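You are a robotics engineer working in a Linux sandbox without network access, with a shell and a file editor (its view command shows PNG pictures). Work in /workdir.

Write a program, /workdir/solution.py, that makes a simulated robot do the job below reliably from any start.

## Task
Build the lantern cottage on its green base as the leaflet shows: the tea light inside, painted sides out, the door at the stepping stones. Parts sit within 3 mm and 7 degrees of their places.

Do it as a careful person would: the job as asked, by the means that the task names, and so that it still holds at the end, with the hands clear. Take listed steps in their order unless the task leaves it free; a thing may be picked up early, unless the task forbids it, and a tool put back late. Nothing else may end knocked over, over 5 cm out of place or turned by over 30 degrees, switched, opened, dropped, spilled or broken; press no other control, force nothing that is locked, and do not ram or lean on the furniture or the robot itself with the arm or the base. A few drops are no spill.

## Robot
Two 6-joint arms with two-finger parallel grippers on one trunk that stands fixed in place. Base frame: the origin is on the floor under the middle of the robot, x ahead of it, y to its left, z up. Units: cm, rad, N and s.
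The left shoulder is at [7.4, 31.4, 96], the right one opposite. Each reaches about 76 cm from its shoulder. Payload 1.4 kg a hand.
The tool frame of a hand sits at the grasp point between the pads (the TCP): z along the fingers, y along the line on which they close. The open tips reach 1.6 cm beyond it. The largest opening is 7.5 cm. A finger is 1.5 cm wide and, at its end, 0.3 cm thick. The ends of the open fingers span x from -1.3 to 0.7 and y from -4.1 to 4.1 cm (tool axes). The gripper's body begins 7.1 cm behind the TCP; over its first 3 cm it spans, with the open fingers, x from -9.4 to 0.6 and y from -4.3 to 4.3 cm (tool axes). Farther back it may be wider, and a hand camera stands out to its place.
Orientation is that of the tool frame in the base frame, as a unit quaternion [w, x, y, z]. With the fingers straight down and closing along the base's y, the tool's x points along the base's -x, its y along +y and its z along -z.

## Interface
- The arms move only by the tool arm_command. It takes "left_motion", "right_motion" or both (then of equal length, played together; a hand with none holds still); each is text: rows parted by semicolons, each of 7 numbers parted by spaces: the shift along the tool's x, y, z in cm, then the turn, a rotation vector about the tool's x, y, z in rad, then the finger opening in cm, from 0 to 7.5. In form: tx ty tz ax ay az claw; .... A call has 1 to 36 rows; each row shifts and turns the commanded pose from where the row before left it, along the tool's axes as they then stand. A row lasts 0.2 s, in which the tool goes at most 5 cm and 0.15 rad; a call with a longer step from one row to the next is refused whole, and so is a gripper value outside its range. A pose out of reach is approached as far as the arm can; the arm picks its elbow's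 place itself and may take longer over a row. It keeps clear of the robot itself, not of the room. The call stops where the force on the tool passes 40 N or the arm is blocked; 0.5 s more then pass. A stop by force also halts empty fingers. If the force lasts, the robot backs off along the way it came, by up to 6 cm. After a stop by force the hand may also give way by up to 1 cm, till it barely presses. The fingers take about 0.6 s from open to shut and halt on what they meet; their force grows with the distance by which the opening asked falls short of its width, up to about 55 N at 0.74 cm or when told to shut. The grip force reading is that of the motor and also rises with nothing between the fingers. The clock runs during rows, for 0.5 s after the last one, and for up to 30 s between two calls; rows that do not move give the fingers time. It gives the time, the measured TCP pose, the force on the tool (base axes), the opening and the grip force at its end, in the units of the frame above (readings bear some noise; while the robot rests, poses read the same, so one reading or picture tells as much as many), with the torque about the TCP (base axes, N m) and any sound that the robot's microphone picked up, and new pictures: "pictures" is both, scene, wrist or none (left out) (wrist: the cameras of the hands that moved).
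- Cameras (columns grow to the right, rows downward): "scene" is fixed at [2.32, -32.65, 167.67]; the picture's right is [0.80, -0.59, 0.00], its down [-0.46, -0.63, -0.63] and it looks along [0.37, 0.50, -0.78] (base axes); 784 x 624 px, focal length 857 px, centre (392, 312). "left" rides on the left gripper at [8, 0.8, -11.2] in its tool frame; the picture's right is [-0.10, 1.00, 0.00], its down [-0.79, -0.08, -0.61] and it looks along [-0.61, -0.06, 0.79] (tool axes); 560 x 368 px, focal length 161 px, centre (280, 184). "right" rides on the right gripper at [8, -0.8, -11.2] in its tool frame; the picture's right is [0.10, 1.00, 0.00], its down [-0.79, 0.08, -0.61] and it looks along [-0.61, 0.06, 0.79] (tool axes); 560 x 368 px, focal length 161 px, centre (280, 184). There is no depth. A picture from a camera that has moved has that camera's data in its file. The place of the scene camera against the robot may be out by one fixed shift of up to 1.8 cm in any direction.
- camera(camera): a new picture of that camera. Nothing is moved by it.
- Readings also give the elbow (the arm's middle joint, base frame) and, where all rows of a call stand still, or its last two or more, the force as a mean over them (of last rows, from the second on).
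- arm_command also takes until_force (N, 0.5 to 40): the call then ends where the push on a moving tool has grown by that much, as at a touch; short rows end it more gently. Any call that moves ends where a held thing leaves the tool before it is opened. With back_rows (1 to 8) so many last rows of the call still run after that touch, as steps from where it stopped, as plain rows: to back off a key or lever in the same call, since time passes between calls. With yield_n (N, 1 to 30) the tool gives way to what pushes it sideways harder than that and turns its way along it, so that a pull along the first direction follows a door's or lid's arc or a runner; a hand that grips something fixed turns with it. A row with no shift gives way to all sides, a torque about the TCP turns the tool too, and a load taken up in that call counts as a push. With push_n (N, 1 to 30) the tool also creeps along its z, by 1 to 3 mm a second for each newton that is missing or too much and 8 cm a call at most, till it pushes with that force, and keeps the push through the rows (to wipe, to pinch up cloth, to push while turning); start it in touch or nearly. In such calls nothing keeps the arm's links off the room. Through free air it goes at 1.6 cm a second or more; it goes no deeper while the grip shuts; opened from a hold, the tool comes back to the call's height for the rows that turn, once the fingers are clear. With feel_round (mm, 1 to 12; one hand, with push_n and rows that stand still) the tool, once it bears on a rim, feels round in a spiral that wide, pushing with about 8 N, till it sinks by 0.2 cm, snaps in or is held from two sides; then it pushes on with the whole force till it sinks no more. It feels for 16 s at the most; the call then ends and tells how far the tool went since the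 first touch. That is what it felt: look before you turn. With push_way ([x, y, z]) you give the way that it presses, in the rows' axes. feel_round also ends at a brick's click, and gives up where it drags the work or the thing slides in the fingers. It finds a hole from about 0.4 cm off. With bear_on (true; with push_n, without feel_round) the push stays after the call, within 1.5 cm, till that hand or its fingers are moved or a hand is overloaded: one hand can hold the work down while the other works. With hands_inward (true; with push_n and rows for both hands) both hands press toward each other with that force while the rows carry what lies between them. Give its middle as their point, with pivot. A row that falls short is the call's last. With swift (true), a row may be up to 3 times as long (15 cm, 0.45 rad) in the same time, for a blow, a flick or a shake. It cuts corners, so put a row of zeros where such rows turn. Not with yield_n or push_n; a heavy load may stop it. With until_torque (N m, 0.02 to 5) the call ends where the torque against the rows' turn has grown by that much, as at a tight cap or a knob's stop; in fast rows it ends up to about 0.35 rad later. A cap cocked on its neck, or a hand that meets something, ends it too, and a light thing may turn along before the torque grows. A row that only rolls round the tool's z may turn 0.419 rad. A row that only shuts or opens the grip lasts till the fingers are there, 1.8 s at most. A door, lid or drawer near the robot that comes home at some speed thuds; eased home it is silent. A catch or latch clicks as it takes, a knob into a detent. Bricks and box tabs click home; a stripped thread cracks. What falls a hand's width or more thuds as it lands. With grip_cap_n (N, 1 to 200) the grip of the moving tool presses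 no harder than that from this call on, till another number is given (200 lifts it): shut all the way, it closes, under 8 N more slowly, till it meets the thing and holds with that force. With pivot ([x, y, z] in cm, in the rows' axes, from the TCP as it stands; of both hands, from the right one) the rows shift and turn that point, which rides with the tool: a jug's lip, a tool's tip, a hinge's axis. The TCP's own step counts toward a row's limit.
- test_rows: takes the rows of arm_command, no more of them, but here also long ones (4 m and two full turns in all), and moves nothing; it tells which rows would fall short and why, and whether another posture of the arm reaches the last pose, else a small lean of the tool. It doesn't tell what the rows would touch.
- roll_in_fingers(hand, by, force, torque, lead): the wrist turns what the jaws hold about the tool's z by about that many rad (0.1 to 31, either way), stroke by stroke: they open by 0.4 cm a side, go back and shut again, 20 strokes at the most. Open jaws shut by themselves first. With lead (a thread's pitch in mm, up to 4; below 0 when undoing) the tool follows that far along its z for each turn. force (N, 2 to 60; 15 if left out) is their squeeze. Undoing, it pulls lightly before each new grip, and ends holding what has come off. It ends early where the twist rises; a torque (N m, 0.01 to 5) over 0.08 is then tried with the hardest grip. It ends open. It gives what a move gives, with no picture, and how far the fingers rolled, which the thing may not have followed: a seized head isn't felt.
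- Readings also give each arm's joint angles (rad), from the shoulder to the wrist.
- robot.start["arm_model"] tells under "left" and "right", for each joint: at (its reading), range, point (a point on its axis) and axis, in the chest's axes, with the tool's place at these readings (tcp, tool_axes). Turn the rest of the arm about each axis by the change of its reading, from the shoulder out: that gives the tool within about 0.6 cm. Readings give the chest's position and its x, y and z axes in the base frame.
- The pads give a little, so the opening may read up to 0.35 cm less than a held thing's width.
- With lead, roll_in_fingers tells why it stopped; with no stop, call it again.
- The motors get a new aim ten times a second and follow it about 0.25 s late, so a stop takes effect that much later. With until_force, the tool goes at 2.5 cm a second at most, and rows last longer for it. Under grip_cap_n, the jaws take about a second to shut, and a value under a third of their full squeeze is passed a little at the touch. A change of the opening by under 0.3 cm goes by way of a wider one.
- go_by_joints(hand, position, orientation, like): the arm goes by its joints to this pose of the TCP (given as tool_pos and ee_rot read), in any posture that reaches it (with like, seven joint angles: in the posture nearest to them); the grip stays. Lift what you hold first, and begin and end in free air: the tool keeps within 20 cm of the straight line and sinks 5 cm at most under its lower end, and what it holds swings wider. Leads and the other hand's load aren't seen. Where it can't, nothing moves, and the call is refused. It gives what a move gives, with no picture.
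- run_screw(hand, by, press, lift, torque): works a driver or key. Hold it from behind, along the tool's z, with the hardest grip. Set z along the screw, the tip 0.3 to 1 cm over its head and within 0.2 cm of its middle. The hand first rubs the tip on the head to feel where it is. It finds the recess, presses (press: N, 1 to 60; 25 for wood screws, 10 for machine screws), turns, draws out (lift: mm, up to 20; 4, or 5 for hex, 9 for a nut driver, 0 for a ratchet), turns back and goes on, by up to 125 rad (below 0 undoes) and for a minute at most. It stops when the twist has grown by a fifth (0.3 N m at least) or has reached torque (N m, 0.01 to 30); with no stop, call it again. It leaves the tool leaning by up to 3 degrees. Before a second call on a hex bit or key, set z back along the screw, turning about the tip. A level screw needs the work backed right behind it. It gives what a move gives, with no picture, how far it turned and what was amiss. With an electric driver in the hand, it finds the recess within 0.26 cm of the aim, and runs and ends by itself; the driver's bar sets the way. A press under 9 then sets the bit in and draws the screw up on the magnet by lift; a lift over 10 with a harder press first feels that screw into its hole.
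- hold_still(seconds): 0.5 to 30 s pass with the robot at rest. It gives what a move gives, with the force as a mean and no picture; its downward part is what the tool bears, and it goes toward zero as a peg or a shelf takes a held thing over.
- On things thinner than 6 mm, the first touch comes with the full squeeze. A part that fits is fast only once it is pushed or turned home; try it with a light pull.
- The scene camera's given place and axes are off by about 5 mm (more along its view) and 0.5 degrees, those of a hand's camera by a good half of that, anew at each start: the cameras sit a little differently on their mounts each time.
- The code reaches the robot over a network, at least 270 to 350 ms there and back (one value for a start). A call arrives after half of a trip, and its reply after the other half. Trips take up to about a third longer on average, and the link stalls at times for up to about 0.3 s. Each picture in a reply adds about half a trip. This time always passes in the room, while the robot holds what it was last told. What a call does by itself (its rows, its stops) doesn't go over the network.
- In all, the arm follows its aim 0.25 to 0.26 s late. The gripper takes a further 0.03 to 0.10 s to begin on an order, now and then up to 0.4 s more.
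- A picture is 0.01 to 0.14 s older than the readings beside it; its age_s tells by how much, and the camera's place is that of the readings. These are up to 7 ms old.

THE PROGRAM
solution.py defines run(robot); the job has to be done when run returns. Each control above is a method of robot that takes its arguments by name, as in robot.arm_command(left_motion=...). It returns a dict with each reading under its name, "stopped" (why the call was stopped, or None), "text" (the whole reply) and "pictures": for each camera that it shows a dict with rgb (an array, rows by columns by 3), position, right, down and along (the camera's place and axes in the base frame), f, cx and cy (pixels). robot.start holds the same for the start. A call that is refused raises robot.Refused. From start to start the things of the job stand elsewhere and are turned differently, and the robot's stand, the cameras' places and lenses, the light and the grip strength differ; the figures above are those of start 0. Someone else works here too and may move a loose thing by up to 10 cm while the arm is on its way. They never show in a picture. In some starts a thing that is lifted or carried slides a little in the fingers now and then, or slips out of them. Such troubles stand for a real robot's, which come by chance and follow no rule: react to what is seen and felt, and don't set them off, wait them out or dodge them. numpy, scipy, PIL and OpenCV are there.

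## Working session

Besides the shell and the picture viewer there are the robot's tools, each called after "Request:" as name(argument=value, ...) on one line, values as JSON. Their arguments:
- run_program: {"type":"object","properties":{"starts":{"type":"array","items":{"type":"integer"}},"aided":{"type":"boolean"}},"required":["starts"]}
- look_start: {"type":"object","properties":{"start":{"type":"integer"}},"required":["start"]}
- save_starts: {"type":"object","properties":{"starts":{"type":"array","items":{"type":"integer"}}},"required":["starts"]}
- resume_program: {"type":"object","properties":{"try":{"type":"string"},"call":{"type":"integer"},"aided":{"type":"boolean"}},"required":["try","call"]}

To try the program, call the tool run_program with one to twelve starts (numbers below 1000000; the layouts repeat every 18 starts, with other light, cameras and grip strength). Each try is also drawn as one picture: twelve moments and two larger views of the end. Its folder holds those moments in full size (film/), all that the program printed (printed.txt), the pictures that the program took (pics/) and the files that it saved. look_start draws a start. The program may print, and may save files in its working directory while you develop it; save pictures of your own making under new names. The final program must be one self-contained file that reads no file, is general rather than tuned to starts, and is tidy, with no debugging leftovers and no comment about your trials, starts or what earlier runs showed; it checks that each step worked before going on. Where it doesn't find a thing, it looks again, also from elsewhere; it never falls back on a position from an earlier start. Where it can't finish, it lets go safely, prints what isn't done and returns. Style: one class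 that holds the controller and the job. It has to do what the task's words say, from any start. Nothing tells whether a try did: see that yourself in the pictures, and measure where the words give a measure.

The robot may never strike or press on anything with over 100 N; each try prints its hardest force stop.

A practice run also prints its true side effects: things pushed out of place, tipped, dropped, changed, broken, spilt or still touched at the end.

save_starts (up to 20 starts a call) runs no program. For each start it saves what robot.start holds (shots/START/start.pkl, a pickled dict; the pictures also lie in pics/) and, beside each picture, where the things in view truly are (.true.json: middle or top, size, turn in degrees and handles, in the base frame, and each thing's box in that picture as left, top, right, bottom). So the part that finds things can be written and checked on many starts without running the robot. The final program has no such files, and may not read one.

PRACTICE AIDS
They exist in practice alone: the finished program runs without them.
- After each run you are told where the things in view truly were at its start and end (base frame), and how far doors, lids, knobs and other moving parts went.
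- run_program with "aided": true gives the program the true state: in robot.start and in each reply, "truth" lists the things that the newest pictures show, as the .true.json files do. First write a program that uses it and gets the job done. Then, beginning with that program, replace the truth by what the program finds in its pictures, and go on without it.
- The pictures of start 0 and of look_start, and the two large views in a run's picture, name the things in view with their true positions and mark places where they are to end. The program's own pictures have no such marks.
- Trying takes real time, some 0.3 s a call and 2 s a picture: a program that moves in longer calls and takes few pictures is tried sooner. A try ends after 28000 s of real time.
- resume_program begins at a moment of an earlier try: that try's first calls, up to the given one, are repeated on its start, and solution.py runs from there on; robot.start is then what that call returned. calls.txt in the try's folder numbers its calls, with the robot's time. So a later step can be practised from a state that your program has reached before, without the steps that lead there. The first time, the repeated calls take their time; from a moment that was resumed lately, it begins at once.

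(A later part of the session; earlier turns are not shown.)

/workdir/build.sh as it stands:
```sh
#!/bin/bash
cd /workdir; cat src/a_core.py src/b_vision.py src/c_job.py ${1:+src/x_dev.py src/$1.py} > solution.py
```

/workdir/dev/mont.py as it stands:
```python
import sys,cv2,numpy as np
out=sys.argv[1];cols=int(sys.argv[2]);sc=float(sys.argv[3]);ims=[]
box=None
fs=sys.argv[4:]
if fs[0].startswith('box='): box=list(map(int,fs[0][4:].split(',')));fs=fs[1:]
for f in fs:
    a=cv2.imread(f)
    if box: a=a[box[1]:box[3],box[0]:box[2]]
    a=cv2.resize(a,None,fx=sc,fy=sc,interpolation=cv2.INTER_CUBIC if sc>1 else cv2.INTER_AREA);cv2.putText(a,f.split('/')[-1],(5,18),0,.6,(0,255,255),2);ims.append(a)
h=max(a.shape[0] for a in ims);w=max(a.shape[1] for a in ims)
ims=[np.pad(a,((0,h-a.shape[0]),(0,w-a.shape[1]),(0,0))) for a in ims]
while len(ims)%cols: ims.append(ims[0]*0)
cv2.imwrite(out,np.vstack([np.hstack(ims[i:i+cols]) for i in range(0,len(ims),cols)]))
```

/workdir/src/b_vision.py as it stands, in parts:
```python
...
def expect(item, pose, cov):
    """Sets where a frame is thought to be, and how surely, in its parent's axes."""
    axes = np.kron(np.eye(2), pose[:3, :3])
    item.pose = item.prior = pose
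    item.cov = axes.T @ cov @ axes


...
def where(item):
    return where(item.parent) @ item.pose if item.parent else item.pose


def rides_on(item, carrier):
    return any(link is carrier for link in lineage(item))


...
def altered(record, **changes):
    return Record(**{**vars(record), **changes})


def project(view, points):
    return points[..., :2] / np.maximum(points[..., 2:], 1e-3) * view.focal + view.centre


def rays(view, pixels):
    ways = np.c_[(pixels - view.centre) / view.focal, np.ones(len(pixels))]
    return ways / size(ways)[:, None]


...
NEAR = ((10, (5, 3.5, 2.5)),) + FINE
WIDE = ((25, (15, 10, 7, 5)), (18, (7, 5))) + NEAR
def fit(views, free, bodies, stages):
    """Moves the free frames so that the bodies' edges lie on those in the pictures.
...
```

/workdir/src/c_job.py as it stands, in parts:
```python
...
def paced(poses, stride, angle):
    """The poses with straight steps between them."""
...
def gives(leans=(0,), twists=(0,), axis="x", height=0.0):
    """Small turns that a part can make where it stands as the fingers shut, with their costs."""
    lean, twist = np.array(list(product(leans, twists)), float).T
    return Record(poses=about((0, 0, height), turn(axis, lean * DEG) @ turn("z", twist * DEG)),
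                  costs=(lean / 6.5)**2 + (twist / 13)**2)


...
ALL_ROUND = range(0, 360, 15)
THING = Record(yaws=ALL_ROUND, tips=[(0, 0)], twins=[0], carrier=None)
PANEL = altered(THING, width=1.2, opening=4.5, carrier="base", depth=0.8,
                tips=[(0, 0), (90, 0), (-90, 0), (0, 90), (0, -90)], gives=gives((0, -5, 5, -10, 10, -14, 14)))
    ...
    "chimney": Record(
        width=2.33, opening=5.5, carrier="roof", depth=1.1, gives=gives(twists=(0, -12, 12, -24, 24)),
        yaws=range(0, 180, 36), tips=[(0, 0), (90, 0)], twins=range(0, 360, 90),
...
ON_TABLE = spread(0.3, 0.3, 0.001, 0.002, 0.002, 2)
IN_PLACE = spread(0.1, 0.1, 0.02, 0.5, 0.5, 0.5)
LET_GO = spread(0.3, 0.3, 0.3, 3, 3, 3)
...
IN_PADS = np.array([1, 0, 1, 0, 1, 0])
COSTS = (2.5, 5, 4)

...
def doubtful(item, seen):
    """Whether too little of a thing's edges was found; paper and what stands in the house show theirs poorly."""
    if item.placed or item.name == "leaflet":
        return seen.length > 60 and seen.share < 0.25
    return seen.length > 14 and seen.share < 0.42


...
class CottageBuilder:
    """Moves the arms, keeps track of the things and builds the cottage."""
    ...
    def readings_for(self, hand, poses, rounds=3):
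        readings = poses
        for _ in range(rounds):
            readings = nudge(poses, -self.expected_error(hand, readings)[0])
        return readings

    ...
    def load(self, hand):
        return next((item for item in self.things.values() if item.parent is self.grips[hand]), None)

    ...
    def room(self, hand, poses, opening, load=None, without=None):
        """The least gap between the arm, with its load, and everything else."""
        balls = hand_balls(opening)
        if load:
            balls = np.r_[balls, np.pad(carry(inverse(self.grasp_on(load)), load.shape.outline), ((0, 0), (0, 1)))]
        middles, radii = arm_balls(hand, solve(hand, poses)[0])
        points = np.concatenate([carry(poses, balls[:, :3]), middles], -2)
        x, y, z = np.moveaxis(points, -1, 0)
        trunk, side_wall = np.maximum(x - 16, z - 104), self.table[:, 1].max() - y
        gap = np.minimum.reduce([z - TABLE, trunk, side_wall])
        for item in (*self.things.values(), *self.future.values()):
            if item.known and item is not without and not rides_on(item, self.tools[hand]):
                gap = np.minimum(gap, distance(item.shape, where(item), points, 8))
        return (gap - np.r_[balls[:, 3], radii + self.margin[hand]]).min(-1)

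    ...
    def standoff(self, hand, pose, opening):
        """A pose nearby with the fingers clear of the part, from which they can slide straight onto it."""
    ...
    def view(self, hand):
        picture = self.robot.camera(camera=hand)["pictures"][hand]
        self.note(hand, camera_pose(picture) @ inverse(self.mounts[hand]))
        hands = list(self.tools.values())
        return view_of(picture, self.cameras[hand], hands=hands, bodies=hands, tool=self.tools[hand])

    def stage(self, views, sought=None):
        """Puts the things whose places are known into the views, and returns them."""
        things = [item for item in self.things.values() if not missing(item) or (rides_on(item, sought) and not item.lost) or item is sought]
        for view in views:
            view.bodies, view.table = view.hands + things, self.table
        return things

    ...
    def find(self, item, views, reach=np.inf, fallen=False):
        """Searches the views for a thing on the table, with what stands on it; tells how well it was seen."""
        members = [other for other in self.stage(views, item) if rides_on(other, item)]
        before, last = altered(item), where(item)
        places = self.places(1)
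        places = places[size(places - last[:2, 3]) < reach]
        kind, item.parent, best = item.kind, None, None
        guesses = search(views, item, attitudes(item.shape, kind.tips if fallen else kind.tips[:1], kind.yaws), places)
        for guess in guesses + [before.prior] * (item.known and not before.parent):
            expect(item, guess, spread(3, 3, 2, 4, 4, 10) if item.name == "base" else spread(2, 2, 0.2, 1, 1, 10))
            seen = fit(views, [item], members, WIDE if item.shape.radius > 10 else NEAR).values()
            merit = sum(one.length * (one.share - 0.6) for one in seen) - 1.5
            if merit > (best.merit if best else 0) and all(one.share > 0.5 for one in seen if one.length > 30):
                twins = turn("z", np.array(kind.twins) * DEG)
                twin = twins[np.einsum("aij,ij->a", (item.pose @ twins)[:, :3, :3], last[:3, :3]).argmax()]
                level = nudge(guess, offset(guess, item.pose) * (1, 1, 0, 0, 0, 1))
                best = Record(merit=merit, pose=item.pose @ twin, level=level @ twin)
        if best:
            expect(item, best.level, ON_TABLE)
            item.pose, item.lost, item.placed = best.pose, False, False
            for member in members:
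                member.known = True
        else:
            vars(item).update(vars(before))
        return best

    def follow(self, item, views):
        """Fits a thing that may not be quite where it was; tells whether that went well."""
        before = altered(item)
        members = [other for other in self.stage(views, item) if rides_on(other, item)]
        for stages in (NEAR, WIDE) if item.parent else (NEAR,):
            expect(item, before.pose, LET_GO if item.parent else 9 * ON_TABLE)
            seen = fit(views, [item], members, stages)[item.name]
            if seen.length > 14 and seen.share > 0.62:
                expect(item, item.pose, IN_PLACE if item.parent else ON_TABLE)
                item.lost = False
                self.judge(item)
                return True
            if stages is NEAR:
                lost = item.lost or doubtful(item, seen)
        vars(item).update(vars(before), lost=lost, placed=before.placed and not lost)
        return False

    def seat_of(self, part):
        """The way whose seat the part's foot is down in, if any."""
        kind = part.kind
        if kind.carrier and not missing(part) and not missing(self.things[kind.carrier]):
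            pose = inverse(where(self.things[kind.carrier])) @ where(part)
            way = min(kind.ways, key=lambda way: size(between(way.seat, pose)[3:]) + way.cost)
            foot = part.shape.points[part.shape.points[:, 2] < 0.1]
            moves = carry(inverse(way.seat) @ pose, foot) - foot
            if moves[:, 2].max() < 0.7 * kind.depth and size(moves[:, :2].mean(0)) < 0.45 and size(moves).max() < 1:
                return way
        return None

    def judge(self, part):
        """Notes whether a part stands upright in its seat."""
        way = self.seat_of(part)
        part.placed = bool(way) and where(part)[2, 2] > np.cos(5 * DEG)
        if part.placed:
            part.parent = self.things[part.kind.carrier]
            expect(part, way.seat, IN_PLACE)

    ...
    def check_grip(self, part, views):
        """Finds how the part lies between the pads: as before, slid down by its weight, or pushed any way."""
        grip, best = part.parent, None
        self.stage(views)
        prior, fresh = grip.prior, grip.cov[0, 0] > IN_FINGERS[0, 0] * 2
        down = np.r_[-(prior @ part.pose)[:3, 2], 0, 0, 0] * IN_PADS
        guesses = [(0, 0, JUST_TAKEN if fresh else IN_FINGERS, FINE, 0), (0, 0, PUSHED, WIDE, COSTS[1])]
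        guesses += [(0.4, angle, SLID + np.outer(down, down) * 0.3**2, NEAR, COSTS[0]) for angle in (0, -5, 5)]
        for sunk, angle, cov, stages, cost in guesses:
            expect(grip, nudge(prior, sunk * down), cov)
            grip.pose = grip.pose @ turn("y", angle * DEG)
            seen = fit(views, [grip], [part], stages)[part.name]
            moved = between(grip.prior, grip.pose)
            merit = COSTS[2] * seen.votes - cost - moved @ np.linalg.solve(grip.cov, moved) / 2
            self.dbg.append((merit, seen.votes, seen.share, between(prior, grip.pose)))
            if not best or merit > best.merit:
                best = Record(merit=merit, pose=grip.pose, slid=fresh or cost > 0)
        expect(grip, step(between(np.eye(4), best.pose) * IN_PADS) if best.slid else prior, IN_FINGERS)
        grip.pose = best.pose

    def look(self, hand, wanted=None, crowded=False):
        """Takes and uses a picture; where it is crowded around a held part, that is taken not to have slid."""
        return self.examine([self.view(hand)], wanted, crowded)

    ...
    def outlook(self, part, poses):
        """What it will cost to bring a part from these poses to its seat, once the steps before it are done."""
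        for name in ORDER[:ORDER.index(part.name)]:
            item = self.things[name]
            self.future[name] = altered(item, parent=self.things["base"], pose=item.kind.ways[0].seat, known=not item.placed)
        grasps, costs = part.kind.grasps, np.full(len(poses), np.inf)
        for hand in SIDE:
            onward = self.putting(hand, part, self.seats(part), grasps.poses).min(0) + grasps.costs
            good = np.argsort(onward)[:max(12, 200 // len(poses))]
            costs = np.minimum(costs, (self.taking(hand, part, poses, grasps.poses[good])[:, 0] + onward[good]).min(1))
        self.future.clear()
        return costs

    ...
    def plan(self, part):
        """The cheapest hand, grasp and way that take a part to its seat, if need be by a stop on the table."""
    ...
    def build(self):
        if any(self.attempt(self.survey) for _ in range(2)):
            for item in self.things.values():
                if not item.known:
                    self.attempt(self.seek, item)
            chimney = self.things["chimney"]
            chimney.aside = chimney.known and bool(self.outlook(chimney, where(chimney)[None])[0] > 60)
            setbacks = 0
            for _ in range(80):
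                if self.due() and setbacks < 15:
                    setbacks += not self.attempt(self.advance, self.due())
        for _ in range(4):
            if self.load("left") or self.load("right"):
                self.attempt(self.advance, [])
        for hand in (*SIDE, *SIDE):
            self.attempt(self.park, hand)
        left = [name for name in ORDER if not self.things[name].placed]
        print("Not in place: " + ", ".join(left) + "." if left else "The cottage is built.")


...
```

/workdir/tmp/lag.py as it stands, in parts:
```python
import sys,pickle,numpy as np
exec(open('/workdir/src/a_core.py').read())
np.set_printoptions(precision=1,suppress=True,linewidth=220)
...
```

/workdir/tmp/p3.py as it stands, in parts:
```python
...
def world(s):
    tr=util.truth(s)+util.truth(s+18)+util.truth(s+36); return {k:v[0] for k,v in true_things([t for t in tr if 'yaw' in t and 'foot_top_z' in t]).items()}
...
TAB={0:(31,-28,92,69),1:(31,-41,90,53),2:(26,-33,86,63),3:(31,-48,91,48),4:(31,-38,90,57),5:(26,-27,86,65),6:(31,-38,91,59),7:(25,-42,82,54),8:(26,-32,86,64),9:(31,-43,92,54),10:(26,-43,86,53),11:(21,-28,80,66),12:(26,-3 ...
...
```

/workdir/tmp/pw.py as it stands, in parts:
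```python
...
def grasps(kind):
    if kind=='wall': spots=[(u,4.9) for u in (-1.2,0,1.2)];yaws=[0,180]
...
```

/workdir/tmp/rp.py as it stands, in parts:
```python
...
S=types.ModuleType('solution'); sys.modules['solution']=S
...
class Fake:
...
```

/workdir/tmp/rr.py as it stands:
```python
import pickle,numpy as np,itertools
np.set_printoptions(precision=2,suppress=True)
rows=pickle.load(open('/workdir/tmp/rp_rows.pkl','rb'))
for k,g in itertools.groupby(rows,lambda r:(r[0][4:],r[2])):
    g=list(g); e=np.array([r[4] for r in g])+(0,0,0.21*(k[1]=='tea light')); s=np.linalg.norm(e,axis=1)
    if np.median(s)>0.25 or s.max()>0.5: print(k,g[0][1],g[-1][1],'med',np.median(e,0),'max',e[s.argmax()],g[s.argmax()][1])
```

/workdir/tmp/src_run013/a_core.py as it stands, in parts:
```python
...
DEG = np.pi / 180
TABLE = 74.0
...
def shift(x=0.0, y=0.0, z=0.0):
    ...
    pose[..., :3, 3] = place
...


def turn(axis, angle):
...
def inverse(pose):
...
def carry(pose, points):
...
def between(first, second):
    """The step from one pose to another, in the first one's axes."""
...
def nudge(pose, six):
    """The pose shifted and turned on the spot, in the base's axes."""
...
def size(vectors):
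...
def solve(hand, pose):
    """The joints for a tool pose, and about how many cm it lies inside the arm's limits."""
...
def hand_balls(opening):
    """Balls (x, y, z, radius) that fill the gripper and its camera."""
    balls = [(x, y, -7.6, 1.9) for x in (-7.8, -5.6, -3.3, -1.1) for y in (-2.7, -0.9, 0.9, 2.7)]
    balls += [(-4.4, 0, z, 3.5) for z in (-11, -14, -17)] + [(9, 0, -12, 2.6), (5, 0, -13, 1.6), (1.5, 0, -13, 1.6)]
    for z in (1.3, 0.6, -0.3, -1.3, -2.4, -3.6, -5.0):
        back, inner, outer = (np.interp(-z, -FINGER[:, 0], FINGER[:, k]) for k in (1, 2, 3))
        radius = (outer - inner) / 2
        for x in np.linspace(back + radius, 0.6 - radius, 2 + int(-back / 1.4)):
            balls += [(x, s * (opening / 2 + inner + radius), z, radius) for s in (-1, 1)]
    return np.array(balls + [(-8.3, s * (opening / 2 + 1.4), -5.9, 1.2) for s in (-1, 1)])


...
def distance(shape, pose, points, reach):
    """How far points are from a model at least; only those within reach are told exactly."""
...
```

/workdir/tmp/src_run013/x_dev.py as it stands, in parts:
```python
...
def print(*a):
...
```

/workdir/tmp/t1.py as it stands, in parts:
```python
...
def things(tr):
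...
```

View /workdir/tmp/m.png

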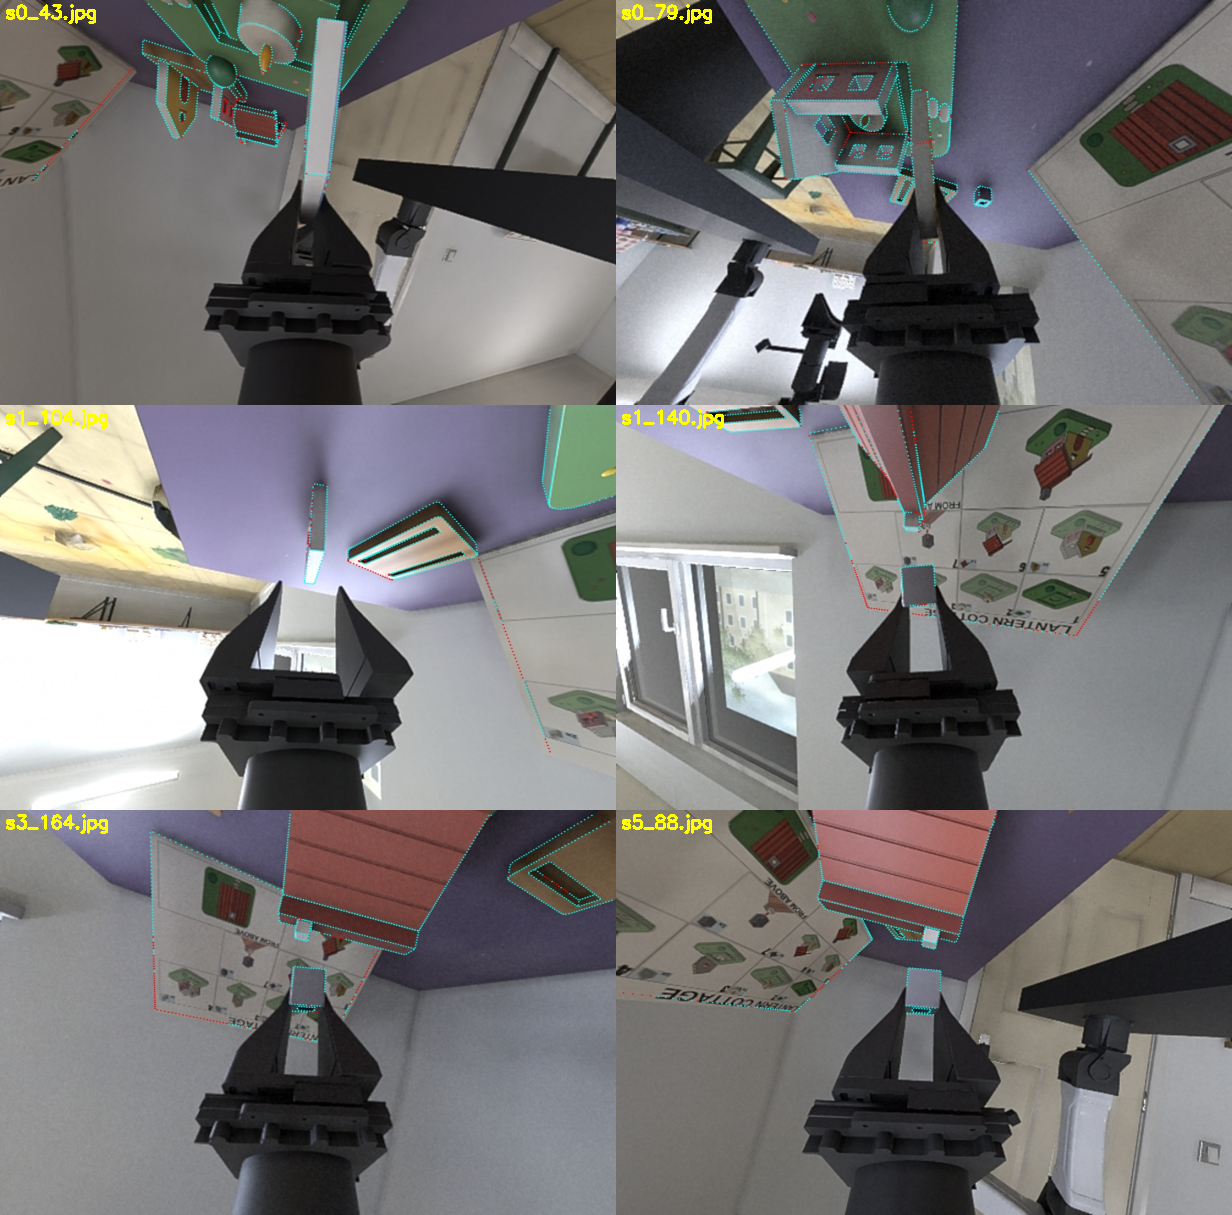

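```bash
cd /workdir && cat > tmp/ap.py <<'E'
import sys,pickle,types,numpy as np
sys.argv=[sys.argv[0],'x']
exec(open('/workdir/tmp/rp.py').read().split("if __name__")[0])
run='013_start0'; log=pickle.load(open(f'/workdir/runs/{run}/log.pkl','rb')); snaps,_=pickle.load(open(f'/workdir/runs/{run}/snaps.pkl','rb'))
sn={n:(ci,x) for n,ci,x in snaps}
robot=Fake(); robot.start=log[0][2]; b=S.CottageBuilder(robot)
st=sn[10][1][0]; vars(b).update(st)
a=nudge(*st['errors']['right'][-1]); c=st['tools']['right'].pose
P=paced([a,c],0.5,0.1); print(b.room('right',P,5.5)); print(a[:3,3],c[:3,3],where(b.things['window gable'])[:3,3],where(b.things['chimney'])[:3,3])
ch=b.things['chimney']; g=where(ch)@turn('z',-24*DEG)
G=[g@p for p in ch.kind.grasps.poses if size(p[:3,2]-(0,.77,-.64))<.05 and p[2,3]>2.2][0]
st=sn[9][1][0]; vars(b).update(st); b.things['window gable'].known=True
for G2 in (G,):
    so=b.standoff('right',G2,5.5); print(G2[:3,3],so[:3,3],b.room('right',paced([so,G2],.5,.1),5.5), solve('right',b.readings_for('right',shift(z=np.arange(7.))@G2))[1], b.room('right',shift(z=np.arange(7.))@G2,5.5))
E
python tmp/ap.py
```

```text
[1.13 1.04 1.01 0.81 0.75 1.01 1.27 1.27 1.2  1.44 1.69 1.93]
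[61.27 -3.43 84.54] [64.33 -1.35 80.6 ] [54.64 -3.07 75.18] [62.54 -0.84 74.  ]
[62.54 -0.84 76.4 ] [61.13 -3.56 84.97] [1.66 1.46 1.45 1.03 0.84 0.91 0.74 0.32 0.15 0.23 0.3  0.38 0.32 0.12 0.19 0.27 0.34 0.42 0.49 0.57] [2.44 2.44 2.42 2.38 2.32 2.24 2.14] [0.57 0.58 0.58 0.59 0.6  1.02 1.02]
```

```bash
cd /workdir && python - <<'E'
p='src/a_core.py'; s=open(p).read()
s=s.replace("    return np.array(balls + [(-8.3, s * (opening / 2 + 1.4), -5.9, 1.2) for s in (-1, 1)])",
"    return np.array(balls + [(x, s * (opening / 2 + 1.45), -5.9, 1.2) for x in np.linspace(-8.3, -0.4, 5) for s in (-1, 1)])")
open(p,'w').write(s)
p='src/c_job.py'; s=open(p).read()
s=s.replace("COSTS = (2.5, 5, 4)","COSTS = (1.5, 5, 4)")
s=s.replace("gives(twists=(0, -12, 12, -24, 24))","gives(twists=(0, -10, 10))")
# ghosts replace their originals
s=s.replace("        for item in (*self.things.values(), *self.future.values()):","        for item in {**self.things, **self.future}.values():")
s=s.replace("pose=item.kind.ways[0].seat, known=not item.placed)","pose=item.kind.ways[0].seat, known=True)")
# no flips of a thing that has only been shifted
s=s.replace("twins = turn(\"z\", np.array(kind.twins) * DEG)","twins = turn(\"z\", np.array([0, 180] if kind.width == PANEL.width and reach < np.inf else kind.twins) * DEG)")
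s=s.replace("twins=[0], carrier=None)","twins=[0], carrier=None, width=None)")
old=s[s.index("    def follow("):s.index("    def seat_of(")]
new='''    def follow(self, item, views):
        """Fits a thing that may not be quite where it was, along with the hands; tells whether that went well."""
        things, tools = self.stage(views, item), [view.tool for view in views]
        before = [altered(one) for one in (item, *tools)]
        for stages in (NEAR, WIDE) if item.parent else (NEAR,):
            expect(item, item.pose, LET_GO if item.parent else 9 * ON_TABLE)
            seen = fit(views, [item, *tools], things, stages)
            if any(seen[one.name].length > 14 and seen[one.name].share > 0.62 for one in things if rides_on(one, item)):
                expect(item, item.pose, IN_PLACE if item.parent else ON_TABLE)
                item.lost = False
                self.judge(item)
                return True
            if stages is NEAR:
                lost = item.lost or doubtful(item, seen[item.name])
            for one, old in zip((item, *tools), before):
                vars(one).update(vars(old))
        item.lost, item.placed = lost, item.placed and not lost
        return False

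'''
s=s.replace(old,new)
open(p,'w').write(s)
E
export OMP_NUM_THREADS=1 OPENBLAS_NUM_THREADS=1; python tmp/rp.py 013_start{0,1,2,3,4,5,6,7}; python tmp/rr.py; cut -c5-150 tmp/rp_events.txt | grep "find\|PLACED"; cat tmp/p3.py
```

```text
tea      n  46 mean [ 0.02  0.02 -0.22] rms [0.13 0.13 0.23] p90 0.38 max 0.43
window   n 104 mean [ 0.01  0.   -0.06] rms [0.1  0.04 0.08] p90 0.19 max 0.32
wall     n 126 mean [ 0.01 -0.01 -0.05] rms [0.04 0.09 0.09] p90 0.17 max 0.35
door     n  35 mean [ 0.01  0.   -0.03] rms [0.08 0.05 0.1 ] p90 0.20 max 0.24
roof     n  84 mean [ 0.04  0.   -0.09] rms [0.06 0.08 0.1 ] p90 0.18 max 0.28
chimney  n  36 mean [ 0.06  0.07 -0.08] rms [0.13 0.17 0.12] p90 0.33 max 0.40
         n 431 mean [ 0.02  0.01 -0.08] rms [0.08 0.09 0.11] p90 0.27 max 0.43
{'SLID': 20, 'find': 20, 'False': 0, 'True': 0}
('start0', 'window gable') 43 53 med [ 0.18  0.02 -0.19] max [ 0.24  0.11 -0.19] 49
('start4', 'chimney') 115 120 med [ 0.2   0.11 -0.12] max [ 0.2   0.17 -0.13] 116
('start5', 'first wall') 41 45 med [ 0.07  0.18 -0.25] max [ 0.07  0.23 -0.25] 44
('start5', 'chimney') 88 92 med [ 0.1   0.21 -0.17] max [ 0.04  0.3  -0.17] 91
('start6', 'tea light') 19 23 med [ 0.27 -0.08 -0.08] max [ 0.31 -0.08 -0.08] 22
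('start6', 'chimney') 151 155 med [0.08 0.32 0.1 ] max [0.09 0.37 0.1 ] 151
start0 L11   find roof none
start0 L36   find window gable's stand none
start1 L58   find chimney none
start4 L58   find roof [   9.55   -3.78   -0.   -110.52]
start4 L62 second wall e [ 0.07 -0.12  0.09] find roof [ -9.56   4.24  -0.02 110.64]; gain -1.1 h2 votes 1.5>1.6 share 0.81>0.83 [ 0.11  0.04 -3.8
start7 L71   find door gable none
start7 L83   find door gable [ 0.01  0.08 -0.03  0.25]
start7 L84   find door gable none
start7 L88   find door gable [-0.05  0.01  0.04 -0.69]
start7 L92   find door gable none
start7 L103   find door gable [-0.38 -0.44  0.15 -0.46]
start7 L113   find door gable [-0.02 -0.26 -0.01  0.19]
start7 L123   find door gable [ 0.08 -1.7   0.23  1.02]
start7 L133   find door gable [-0.2  -0.75  0.05 -0.09]
start7 L144   find door gable [ 0.04  0.01 -0.02  0.62]
start7 L154   find door gable [ 0.04 -0.45 -0.02  0.14]
start7 L156   find door gable [ 0.02  0.29 -0.03  0.32]
start7 L167   find door gable [ 0.02  0.03 -0.02  0.3 ]
start7 L169   find door gable none
start7 L179   find door gable [ 0.11 -0.72  0.51  0.53]
# offline: plans and routes for all layouts from truth, with a kinematic fake robot
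import sys
for f in ('a_core','b_vision','c_job','x_dev'): exec(compile(open(f'/workdir/src/{f}.py').read(),f'/workdir/src/{f}.py','exec'))
sys.path.insert(0,'/workdir/dev'); import util
TABLES={}
def world(s):
    tr=util.truth(s)+util.truth(s+18)+util.truth(s+36); return {k:v[0] for k,v in true_things([t for t in tr if 'yaw' in t and 'foot_top_z' in t]).items()}
JOINT_FRICTION*=0
class Sim(CottageBuilder):
    rows=0
    def play(s,hand,commands):
        commands=np.array(commands); s.rows+=len(commands)
        sl=solve(hand,commands)[1].min()
        if sl<.3: print('      slack %.1f'%sl,sys._getframe(1).f_code.co_name,sys._getframe(2).f_code.co_name)
        s.command[hand]=commands[-1]; s.reply=dict(s.reply); w=s.opening[hand]
        s.reply[hand+'_gripper_width']=w if w else s.want
        s.note(hand,commands[-1])
    def look(s,hand,wanted=None,crowded=False): pass
    def lead_in(s,hand,part,way):
        s.press(hand,s.tool_poses(part,way,np.r_[way.catch,way.righting])); return True
    def pick(s,part,plan): s.want=part.kind.width; print('  ',part.name,plan.hand,'%.1f'%plan.cost,'way',plan.way.index); super().pick(part,plan)
    def survey(s):
        W=s.W
        for n,it in s.things.items():
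            it.lost=False; it.known=True
            if it.parent: continue
            if 'stand' in n: T=W[n[:-8]]@shift(0,-3.5,-.7)
            else: T=W[n]
            expect(it,T,ON_TABLE)
        s.table=s.tab
        for h in SIDE: s.command[h]=PARK[h]; s.note(h,PARK[h])
TAB={0:(31,-28,92,69),1:(31,-41,90,53),2:(26,-33,86,63),3:(31,-48,91,48),4:(31,-38,90,57),5:(26,-27,86,65),6:(31,-38,91,59),7:(25,-42,82,54),8:(26,-32,86,64),9:(31,-43,92,54),10:(26,-43,86,53),11:(21,-28,80,66),12:(26,-33,86,63),13:(26,-33,86,63),14:(31,-36,92,61),15:(27,-48,85,46),16:(26,-37,87,59),17:(26,-37,87,59)}
if __name__=='__main__':
  for k in map(int,sys.argv[1:]):
    class R: start=pickle.load(open(f'/workdir/shots/{k}/start.pkl','rb'))
    b=Sim(R); b.W=world(k); x0,y0,x1,y1=TAB[k]; b.tab=np.array([(x0,y0),(x1,y0),(x1,y1),(x0,y1)],float)
    if 'leaflet' not in b.W: b.W['leaflet']=shift(76,b.W['base'][1,3],74)@turn('z',-np.pi/2)
    b.__class__=Sim; print('layout',k); t=time.time(); b.build(); print('  left','','rows',b.rows,'%ds'%(time.time()-t))
```

```bash
cd /workdir && export OMP_NUM_THREADS=1 OPENBLAS_NUM_THREADS=1; PICS="4_57 4_58 7_83 7_123" python tmp/rp.py 013_start{4,7} >/dev/null; python dev/mont.py tmp/m.png 2 0.6 tmp/s{4_57,4_58,7_83,7_123}.jpg
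```

```text
(no output)
```

View /workdir/tmp/m.png

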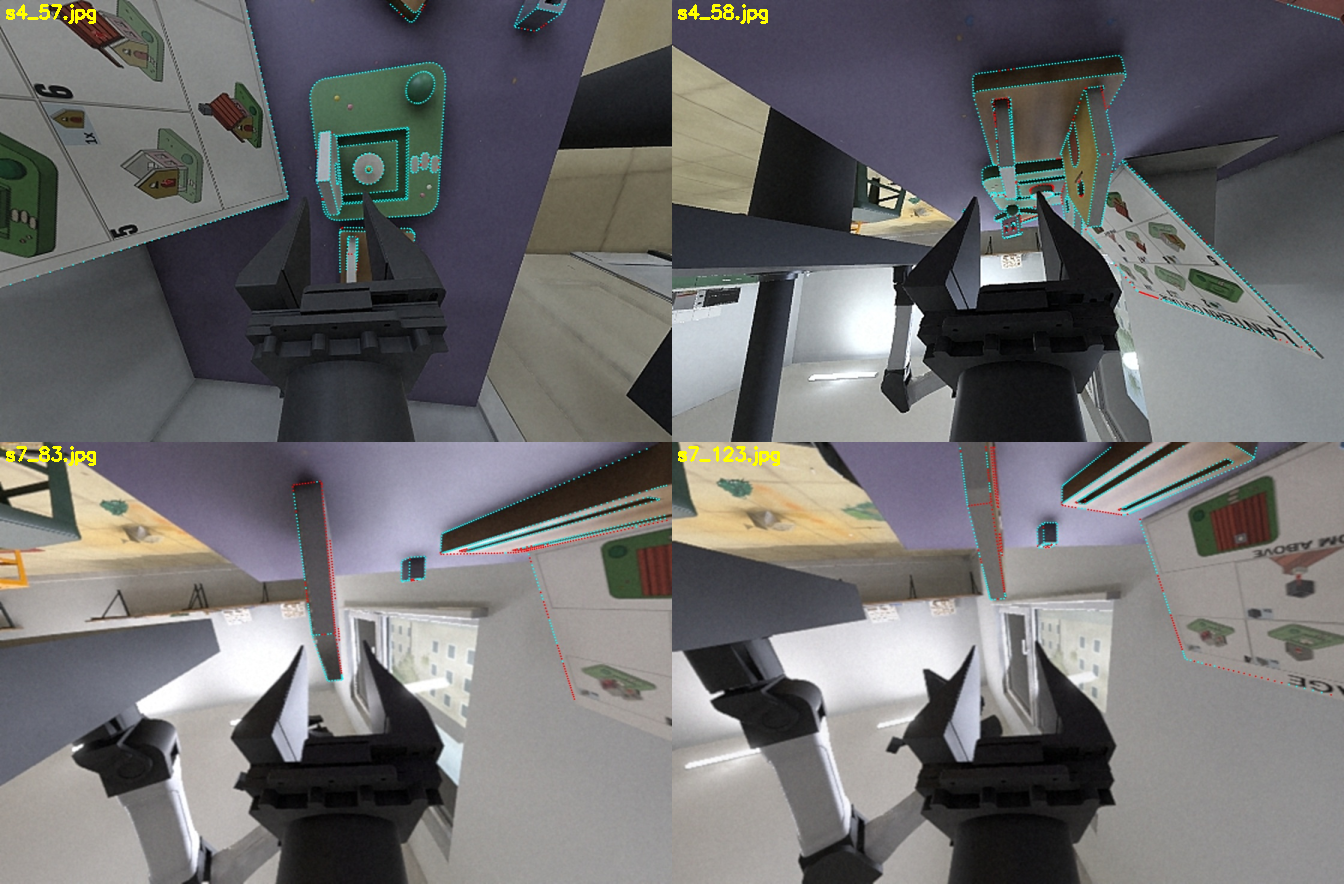

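```bash
cd /workdir && python - <<'E'
p='src/b_vision.py'; s=open(p).read()
s=s.replace('''def rays(view, pixels):''','''def shows(view, item):
    """Whether the middle of a thing lies within the picture."""
    pixel = project(view, carry(inverse(where(view.camera)) @ where(item), item.shape.middle[None]))
    return ((0 < pixel) & (pixel < view.limits)).all()


def rays(view, pixels):''')
open(p,'w').write(s)
p='src/c_job.py'; s=open(p).read()
s=s.replace('''            if merit > (best.merit if best else 0) and all(one.share > 0.5 for one in seen if one.length > 30):
''','''            sound = all(one.share > 0.5 for one in seen if one.length > 30) and any(shows(view, item) for view in views)
            if sound and merit > (best.merit if best else 0):
''')
s=s.replace("            self.dbg.append((merit, seen.votes, seen.share, between(prior, grip.pose)))\n","")
s=s.replace("            chimney.aside = chimney.known and bool(self.outlook(chimney, where(chimney)[None])[0] > 60)\n","            o = self.outlook(chimney, where(chimney)[None])[0]; chimney.aside = True; print('   outlook %.1f now %.1f' % (o, self.plan(chimney).cost))\n            chimney.aside = chimney.known and bool(o > 60)\n")
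open(p,'w').write(s)
E
export OMP_NUM_THREADS=1 OPENBLAS_NUM_THREADS=1; (python tmp/p3.py 0 1 2 3 4 5 6 7 8 > tmp/o1.txt 2>&1 & python tmp/p3.py 9 10 11 12 13 14 15 16 17 > tmp/o2.txt 2>&1; wait); cat tmp/fmt.sh; bash tmp/fmt.sh
```

```text
cat tmp/o1.txt tmp/o2.txt | sed 's/give \[0. 0. 0.\]//; s/ [0-9.]*s$//' | uniq | awk '/^layout/{printf "\n%s:", $0; next} {gsub(/^ +/,""); printf " | %s", $0}' | sed 's/window gable/WG/g; s/door gable/DG/g; s/first wall/W1/g; s/second wall/W2/g; s/tea light/TL/g; s/ left/ L/g; s/ right/ R/g; s/way None/TABLE/g; s/ way [0-9]*//g' | cut -c1-330

layout 0: | outlook 16.3 now 144.4 | TL L 2.6 | WG R 1.5 | W2 L 0.0 | W1 L 1.1 | DG L 1.3 | roof L 5.0 TABLE | roof L 0.0 | chimney R 5.5 | The cottage is built. | L  rows 945
layout 1: | outlook 2.1 now 8.1 | TL L 4.3 | WG R 12.5 TABLE | WG R 3.5 | W2 L 0.5 | W1 R 6.0 TABLE | W1 L 0.6 | DG L 2.8 | roof L 0.5 | chimney L 2.1 | The cottage is built. | L  rows 1011
layout 2: | outlook 1.4 now 6.3 | TL L 2.4 | WG L 2.5 | W1 L 0.6 | W2 L 1.0 | DG L 0.6 | roof L 0.7 | chimney R 1.4 | The cottage is built. | L  rows 824
layout 3: | outlook 1.0 now 6.7 | TL R 3.6 | WG R 6.2 | W2 L 1.4 | W1 R 8.5 TABLE | W1 L 3.5 | DG R 4.3 | roof L 6.3 TABLE | roof L 1.3 | chimney R 1.0 | The cottage is built. | L  rows 1038
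layout 4: | outlook 145.8 now 6.7 | chimney R 6.7 TABLE | TL R 8.2 TABLE | TL L 3.2 | WG R 9.0 TABLE | WG L 3.8 | W2 L 0.5 | W1 R 3.3 | DG L 0.9 | roof L 11.2 TABLE | roof L 0.3 | chimney L 0.7 | The cottage is built. | L  rows 1239
layout 5: | outlook 1.5 now 6.1 | TL L 3.6 | WG R 1.2 | W2 L 0.0 | W1 L 5.8 | DG L 3.3 | roof L 5.0 TABLE | roof L 0.0 | chimney R 1.5 | The cottage is built. | L  rows 957
layout 6: | outlook 144.7 now 6.8 | chimney R 6.8 TABLE | TL L 3.1 | WG R 6.7 | W2 L 0.4 | W1 R 10.3 TABLE | W1 R 5.1 | DG L 1.2 | roof L 4.8 | chimney L 0.9 | The cottage is built. | L  rows 1127
layout 7: | outlook 0.6 now 6.3 | TL L 3.1 | WG R 0.3 | W2 L 1.7 | W1 R 3.6 | DG L 7.4 TABLE | DG L 2.3 | roof L 0.2 | chimney R 0.6 | The cottage is built. | L  rows 978
layout 8: | outlook 124.1 now 7.8 | chimney L 7.8 TABLE | TL L 2.4 | WG L 2.5 | W2 L 0.8 | W1 L 2.6 | DG L 2.8 | roof L 0.2 | chimney L 0.7 | The cottage is built. | L  rows 861
layout 9: | outlook 1.7 now 8.1 | TL R 4.3 | WG R 9.6 TABLE | WG L 3.3 | W2 L 0.6 | W1 R 1.1 | DG L 2.1 | roof L 1.8 | chimney L 1.7 | The cottage is built. | L  rows 930
layout 10: | outlook 1.6 now 6.4 | TL R 2.4 | WG R 0.6 | W1 R 0.1 | W2 L 0.4 | DG L 6.3 TABLE | DG L 0.6 | roof L 5.2 TABLE | roof L 0.2 | chimney R 1.1 | The cottage is built. | L  rows 1068
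layout 11: | outlook 0.5 now 6.2 | TL L 2.4 | WG L 6.7 | W1 L 0.5 | W2 L 0.5 | DG L 0.2 | roof L 0.0 | chimney L 0.5 | The cottage is built. | L  rows 734
layout 12: | outlook 0.5 now 6.2 | TL L 3.1 | WG L 2.3 | W2 L 0.7 | W1 L 1.0 | DG L 0.7 | roof L 0.0 | chimney L 0.5 | The cottage is built. | L  rows 843
layout 13: | outlook 0.7 now 6.5 | TL L 3.9 | WG R 10.8 TABLE | WG L 3.1 | W2 L 0.5 | W1 L 4.1 | DG L 1.0 | roof L 0.2 | chimney L 0.7 | The cottage is built. | L  rows 914
layout 14: | outlook 0.9 now 6.6 | TL R 4.6 | WG R 6.0 TABLE | WG R 0.5 | W2 L 2.1 | W1 R 3.3 | DG L 0.0 | roof L 0.7 | chimney L 0.9 | The cottage is built. | L  rows 923
layout 15: | outlook 0.4 now 6.1 | TL R 2.4 | WG R 0.7 | W1 R 0.0 | W2 L 3.8 | DG L 9.0 TABLE | DG L 1.9 | roof R 2.3 | chimney R 0.4 | The cottage is built. | L  rows 869
layout 16: | outlook 0.9 now 6.6 | TL L 2.4 | WG R 6.5 | W1 R 0.5 | Setback: no freefor the R hand. | W1 R 0.5 | Setback: no freefor the R hand. | W1 R 0.5 | Setback: no freefor the R hand. | W1 R 0.5 | Setback: no freefor the R hand. | W1 R 0.5 | Setback: no freefor the R hand. | W1 R 0.5 | W2 L 1.6 | DG L 0.6 | roof L 1.3 | ch
layout 17: | outlook 0.7 now 6.1 | TL L 2.4 | WG R 2.3 | W2 L 0.6 | W1 L 4.1 | DG L 3.8 | roof L 2.0 | chimney L 0.7 | The cottage is built. | L  rows 819
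```

```bash
cd /workdir && cat > tmp/p4.py <<'E'
import sys; sys.argv=['x']
src=open('/workdir/tmp/p3.py').read().split("if __name__")[0]; exec(src)
class Sim2(Sim):
    def route(s,hand,goal):
        try: return super().route(hand,goal)
        except Setback:
            ends=np.array([s.tools[hand].pose,goal]); j=solve(hand,ends)
            print('   FAIL',ends[:,:3,3],ends[:,:3,2],s.room(hand,ends,s.opening[hand],s.load(hand)),j[0],j[1],s.opening[hand])
            print(s.room(hand,shift(z=np.arange(8.))@ends[0],s.opening[hand],s.load(hand)),solve(hand,shift(z=np.arange(8.))@ends[0])[1])
            raise SystemExit
k=16
class R: start=pickle.load(open(f'/workdir/shots/{k}/start.pkl','rb'))
b=Sim2(R); b.W=world(k); x0,y0,x1,y1=TAB[k]; b.tab=np.array([(x0,y0),(x1,y0),(x1,y1),(x0,y1)],float)
if 'leaflet' not in b.W: b.W['leaflet']=shift(76,b.W['base'][1,3],74)@turn('z',-np.pi/2)
print({n:(T[:3,3],np.arctan2(T[1,0],T[0,0])/DEG) for n,T in b.W.items()}); b.build()
E
python tmp/p4.py; sed -n 110,150p src/a_core.py
```

```text
{'base': (array([47.23,  7.17, 74.  ]), np.float64(-23.0)), 'door gable': (array([55.3, 27. , 74.7]), np.float64(-95.0)), 'wall': (array([48.4, 27.6, 74.7]), np.float64(-95.0)), 'window gable': (array([ 56.4, -17.2,  74.7]), np.float64(-118.00000000000001)), 'roof': (array([38.6, 42.7, 74. ]), np.float64(-36.0)), 'chimney': (array([ 40.6, -11.3,  74. ]), np.float64(25.999999999999996)), 'tea light': (array([31.9, -2.6, 74. ]), np.float64(-119.0)), 'stand': (array([51.8, 27.3, 74. ]), np.float64(-95.0)), 'leaflet': (array([73. ,  9.5, 74. ]), np.float64(-92.0))}
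   outlook 0.9 now 6.6
   tea light left 2.4 way 0
   window gable right 6.5 way 4
   first wall right 0.5 way 0
   FAIL [[ 48.78  10.68  82.09]
 [ 48.41 -17.32  84.2 ]] [[ 0.81 -0.31 -0.5 ]
 [ 0.3   0.57 -0.77]] [0.81 2.64] [[ 0.96  1.21  0.77  0.76 -1.   -1.18]
 [ 0.16  0.49  1.86  0.33  0.54  0.79]] [ 1.79 15.96] 4.5
[0.81 0.75 0.69 0.65 0.62 0.6  0.61 0.65] [1.79 1.68 1.55 1.4  1.23 1.04 0.84 0.61]
    pitch = elbow @ turn("y", q[2] - np.pi / 2) @ shift(24.5, 0, 6) @ turn("y", q[3] - np.pi / 2)
    swing = pitch @ shift(z=-7.4) @ turn("x", q[4])
    return elbow, pitch, swing, swing @ turn("z", q[5]) @ shift(-4.4, 0, -16.63) @ DOWN


def solve(hand, pose):
    """The joints for a tool pose, and about how many cm it lies inside the arm's limits."""
    x, y, z, place = (pose[..., :3, i] for i in range(4))
    wrist = place - 4.4 * x - 16.63 * z - (6, 30 * SIDE[hand], 96)
    heading = np.arctan2(wrist[..., 1], wrist[..., 0])
    c, s = np.cos(heading), np.sin(heading)
    swing = np.arcsin(np.clip(c * z[..., 1] - s * z[..., 0], -1, 1))
    pitch = np.arctan2(-z[..., 2], c * z[..., 0] + s * z[..., 1])
    out = size(wrist[..., :2]) - 2 - 7.4 * np.cos(pitch)
    up = wrist[..., 2] + 7.4 * np.sin(pitch)
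    span = np.hypot(out, up)
    bend = np.arccos(np.clip((span**2 - UPPER_ARM**2 - FOREARM**2) / (2 * UPPER_ARM * FOREARM), -1, 1))
    lift = np.arctan2(out, up) - np.arctan2(FOREARM * np.sin(bend), UPPER_ARM + FOREARM * np.cos(bend))
    ahead = np.stack([c * np.sin(pitch), s * np.sin(pitch), np.cos(pitch)], -1)
    roll = np.arctan2(-(ahead * y).sum(-1), -(ahead * x).sum(-1))
    elbow = bend + ELBOW_KINK
    joints = np.stack([heading, lift, elbow, pitch - lift - elbow + np.pi / 2, swing, roll], -1)
    free = np.minimum(joints - JOINT_LOW, JOINT_HIGH - joints).min(-1)
    return joints, np.minimum(UPPER_ARM + FOREARM - span, 25 * free)


def read_pose(reply, hand):
    w, *xyz = reply[hand + "_ee_rot"]
    pose = shift(*reply[hand + "_tool_pos"])
    pose[:3, :3] = Rotation.from_quat([*xyz, w]).as_matrix()
    return pose


def camera_pose(picture):
    u, _, v = np.linalg.svd(np.c_[picture["right"], picture["down"], picture["along"]])
    pose = shift(*picture["position"])
    pose[:3, :3] = u @ v
    return pose


# ---------------------------------------------------------------- solid models
```

```bash
cd /workdir && python - <<'E'
p='src/c_job.py'; s=open(p).read()
old=s[s.index("        x, y, z = np.moveaxis(points, -1, 0)"):s.index("    def route(")]
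new='''        radii = np.r_[balls[:, 3], radii + self.margin[hand]]
        x, y, z = np.moveaxis(points, -1, 0)
        gap = np.minimum(z - TABLE, self.table[:, 1].max() - y)
        for item in {**self.things, **self.future}.values():
            if item.known and item is not without and not rides_on(item, self.tools[hand]):
                gap = np.minimum(gap, distance(item.shape, where(item), points, 8))
        from_trunk = np.maximum(x - 16, z - 104) - radii
        return np.minimum(gap - radii, 5 * from_trunk).min(-1)

'''
s=s.replace(old,new)
s=s.replace("            o = self.outlook(chimney, where(chimney)[None])[0]; chimney.aside = True; print('   outlook %.1f now %.1f' % (o, self.plan(chimney).cost))\n            chimney.aside = chimney.known and bool(o > 60)\n","            chimney.aside = chimney.known and bool(self.outlook(chimney, where(chimney)[None])[0] > 60)\n")
open(p,'w').write(s)
p='tmp/p3.py'; s=open(p).read()
s=s.replace("    def look(s,hand,wanted=None,crowded=False): pass","""    def look(s,hand,wanted=None,crowded=False): pass
    def standoff(s,hand,pose,opening):
        p=super().standoff(hand,pose,opening); r=s.room(hand,paced([p,pose],.5,.1),opening)
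        if r[0]<1.8 or r.min()<.5: print('   SO %.1f %.1f'%(r[0],r.min()))
        return p""")
open(p,'w').write(s)
E
export OMP_NUM_THREADS=1 OPENBLAS_NUM_THREADS=1; (python tmp/p3.py 0 1 2 3 4 5 6 7 8 > tmp/o1.txt 2>&1 & python tmp/p3.py 9 10 11 12 13 14 15 16 17 > tmp/o2.txt 2>&1; wait); bash tmp/fmt.sh | sed 's/| The cottage is built.*//'
```

```text
layout 0: | TL L 2.5 | SO 5.4 0.2 | WG R 1.5 | W2 L 0.0 | W1 L 1.1 | DG L 1.3 | roof L 5.0 TABLE | roof L 0.0 | chimney R 5.5 
layout 1: | TL L 4.3 | SO 4.3 -0.1 | WG R 12.5 TABLE | SO 2.4 0.1 | WG R 3.5 | W2 L 0.5 | W1 R 6.0 TABLE | W1 L 0.6 | DG L 2.8 | roof L 0.5 | chimney L 2.1 
layout 2: | TL L 2.4 | SO 4.8 0.2 | WG L 2.5 | W1 L 0.6 | W2 L 1.0 | DG L 0.6 | roof L 0.7 | chimney R 1.4 
layout 3: | TL R 3.6 | SO 6.1 -0.0 | WG R 6.2 | SO 2.4 0.0 | W2 L 1.4 | W1 R 8.5 TABLE | W1 L 3.5 | DG R 4.3 | roof L 6.3 TABLE | SO 1.5 1.3 | roof L 1.3 | chimney R 1.0 
layout 4: | chimney R 6.7 TABLE | TL R 8.2 TABLE | TL L 3.2 | SO 3.9 0.0 | WG R 8.9 TABLE | WG L 3.8 | W2 L 0.5 | W1 R 3.3 | DG L 0.9 | roof L 11.2 TABLE | SO 3.4 0.4 | roof L 0.3 | chimney L 0.7 
layout 5: | TL L 3.6 | SO 3.1 -0.0 | WG R 1.2 | W2 L 0.0 | W1 L 5.8 | SO 4.4 0.2 | DG L 3.3 | roof L 5.0 TABLE | roof L 0.0 | chimney R 1.5 
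layout 6: | chimney R 6.8 TABLE | TL L 3.1 | SO 5.6 0.0 | WG R 6.7 | W2 L 0.4 | W1 R 10.3 TABLE | W1 R 5.3 | DG L 1.2 | roof L 4.8 | chimney L 0.9 
layout 7: | TL L 3.1 | SO 4.7 0.0 | WG R 0.3 | W2 L 1.7 | W1 R 3.6 | SO 2.7 0.4 | DG L 7.4 TABLE | DG L 2.3 | roof L 0.2 | chimney R 0.6 
layout 8: | chimney L 7.8 TABLE | SO 2.4 0.2 | TL L 2.4 | SO 5.5 0.2 | WG L 2.5 | W2 L 0.8 | W1 L 2.6 | DG L 2.8 | SO 2.4 0.1 | roof L 0.2 | chimney L 0.7 
layout 9: | TL R 4.3 | SO 4.4 -0.1 | WG R 9.6 TABLE | WG L 3.3 | SO 2.8 0.0 | W2 L 0.6 | W1 R 1.1 | DG L 2.1 | roof L 1.8 | chimney L 1.7 
layout 10: | TL R 2.4 | SO 5.3 0.2 | WG R 0.6 | W1 R 0.1 | W2 L 0.4 | DG L 6.2 TABLE | DG L 0.7 | roof L 5.2 TABLE | roof L 0.2 | chimney R 1.1 
layout 11: | TL L 2.4 | SO 6.0 0.2 | WG L 6.7 | SO 2.4 0.1 | W1 L 0.5 | W2 L 0.5 | DG L 0.2 | roof L 0.0 | chimney L 0.5 
layout 12: | TL L 3.1 | SO 4.1 0.0 | WG L 2.3 | W2 L 0.7 | W1 L 1.0 | DG L 0.7 | roof L 0.0 | chimney L 0.5 
layout 13: | TL L 3.8 | SO 4.6 -0.0 | WG R 10.8 TABLE | WG L 3.1 | W2 L 0.5 | W1 L 4.1 | DG L 1.0 | roof L 0.2 | chimney L 0.7 
layout 14: | TL R 4.6 | SO 4.8 -0.0 | WG R 6.0 TABLE | WG R 0.5 | W2 L 2.1 | W1 R 3.3 | SO 2.5 0.3 | DG L 0.0 | roof L 0.7 | chimney L 0.9 
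layout 15: | TL R 2.4 | SO 4.6 0.2 | WG R 0.7 | W1 R 0.0 | W2 L 3.8 | DG L 8.8 TABLE | DG L 1.7 | SO 1.1 1.1 | roof R 2.3 | chimney R 0.4 
layout 16: | TL L 2.4 | SO 6.0 0.2 | WG R 5.5 | SO 1.0 0.5 | W1 R 0.5 | W2 L 1.6 | DG L 0.6 | roof L 1.3 | chimney L 0.9 
layout 17: | TL L 2.4 | SO 6.1 0.2 | WG R 2.3 | W2 L 0.6 | W1 L 4.1 | DG L 3.8 | SO 2.3 0.1 | roof L 2.0 | chimney L 0.7 
```

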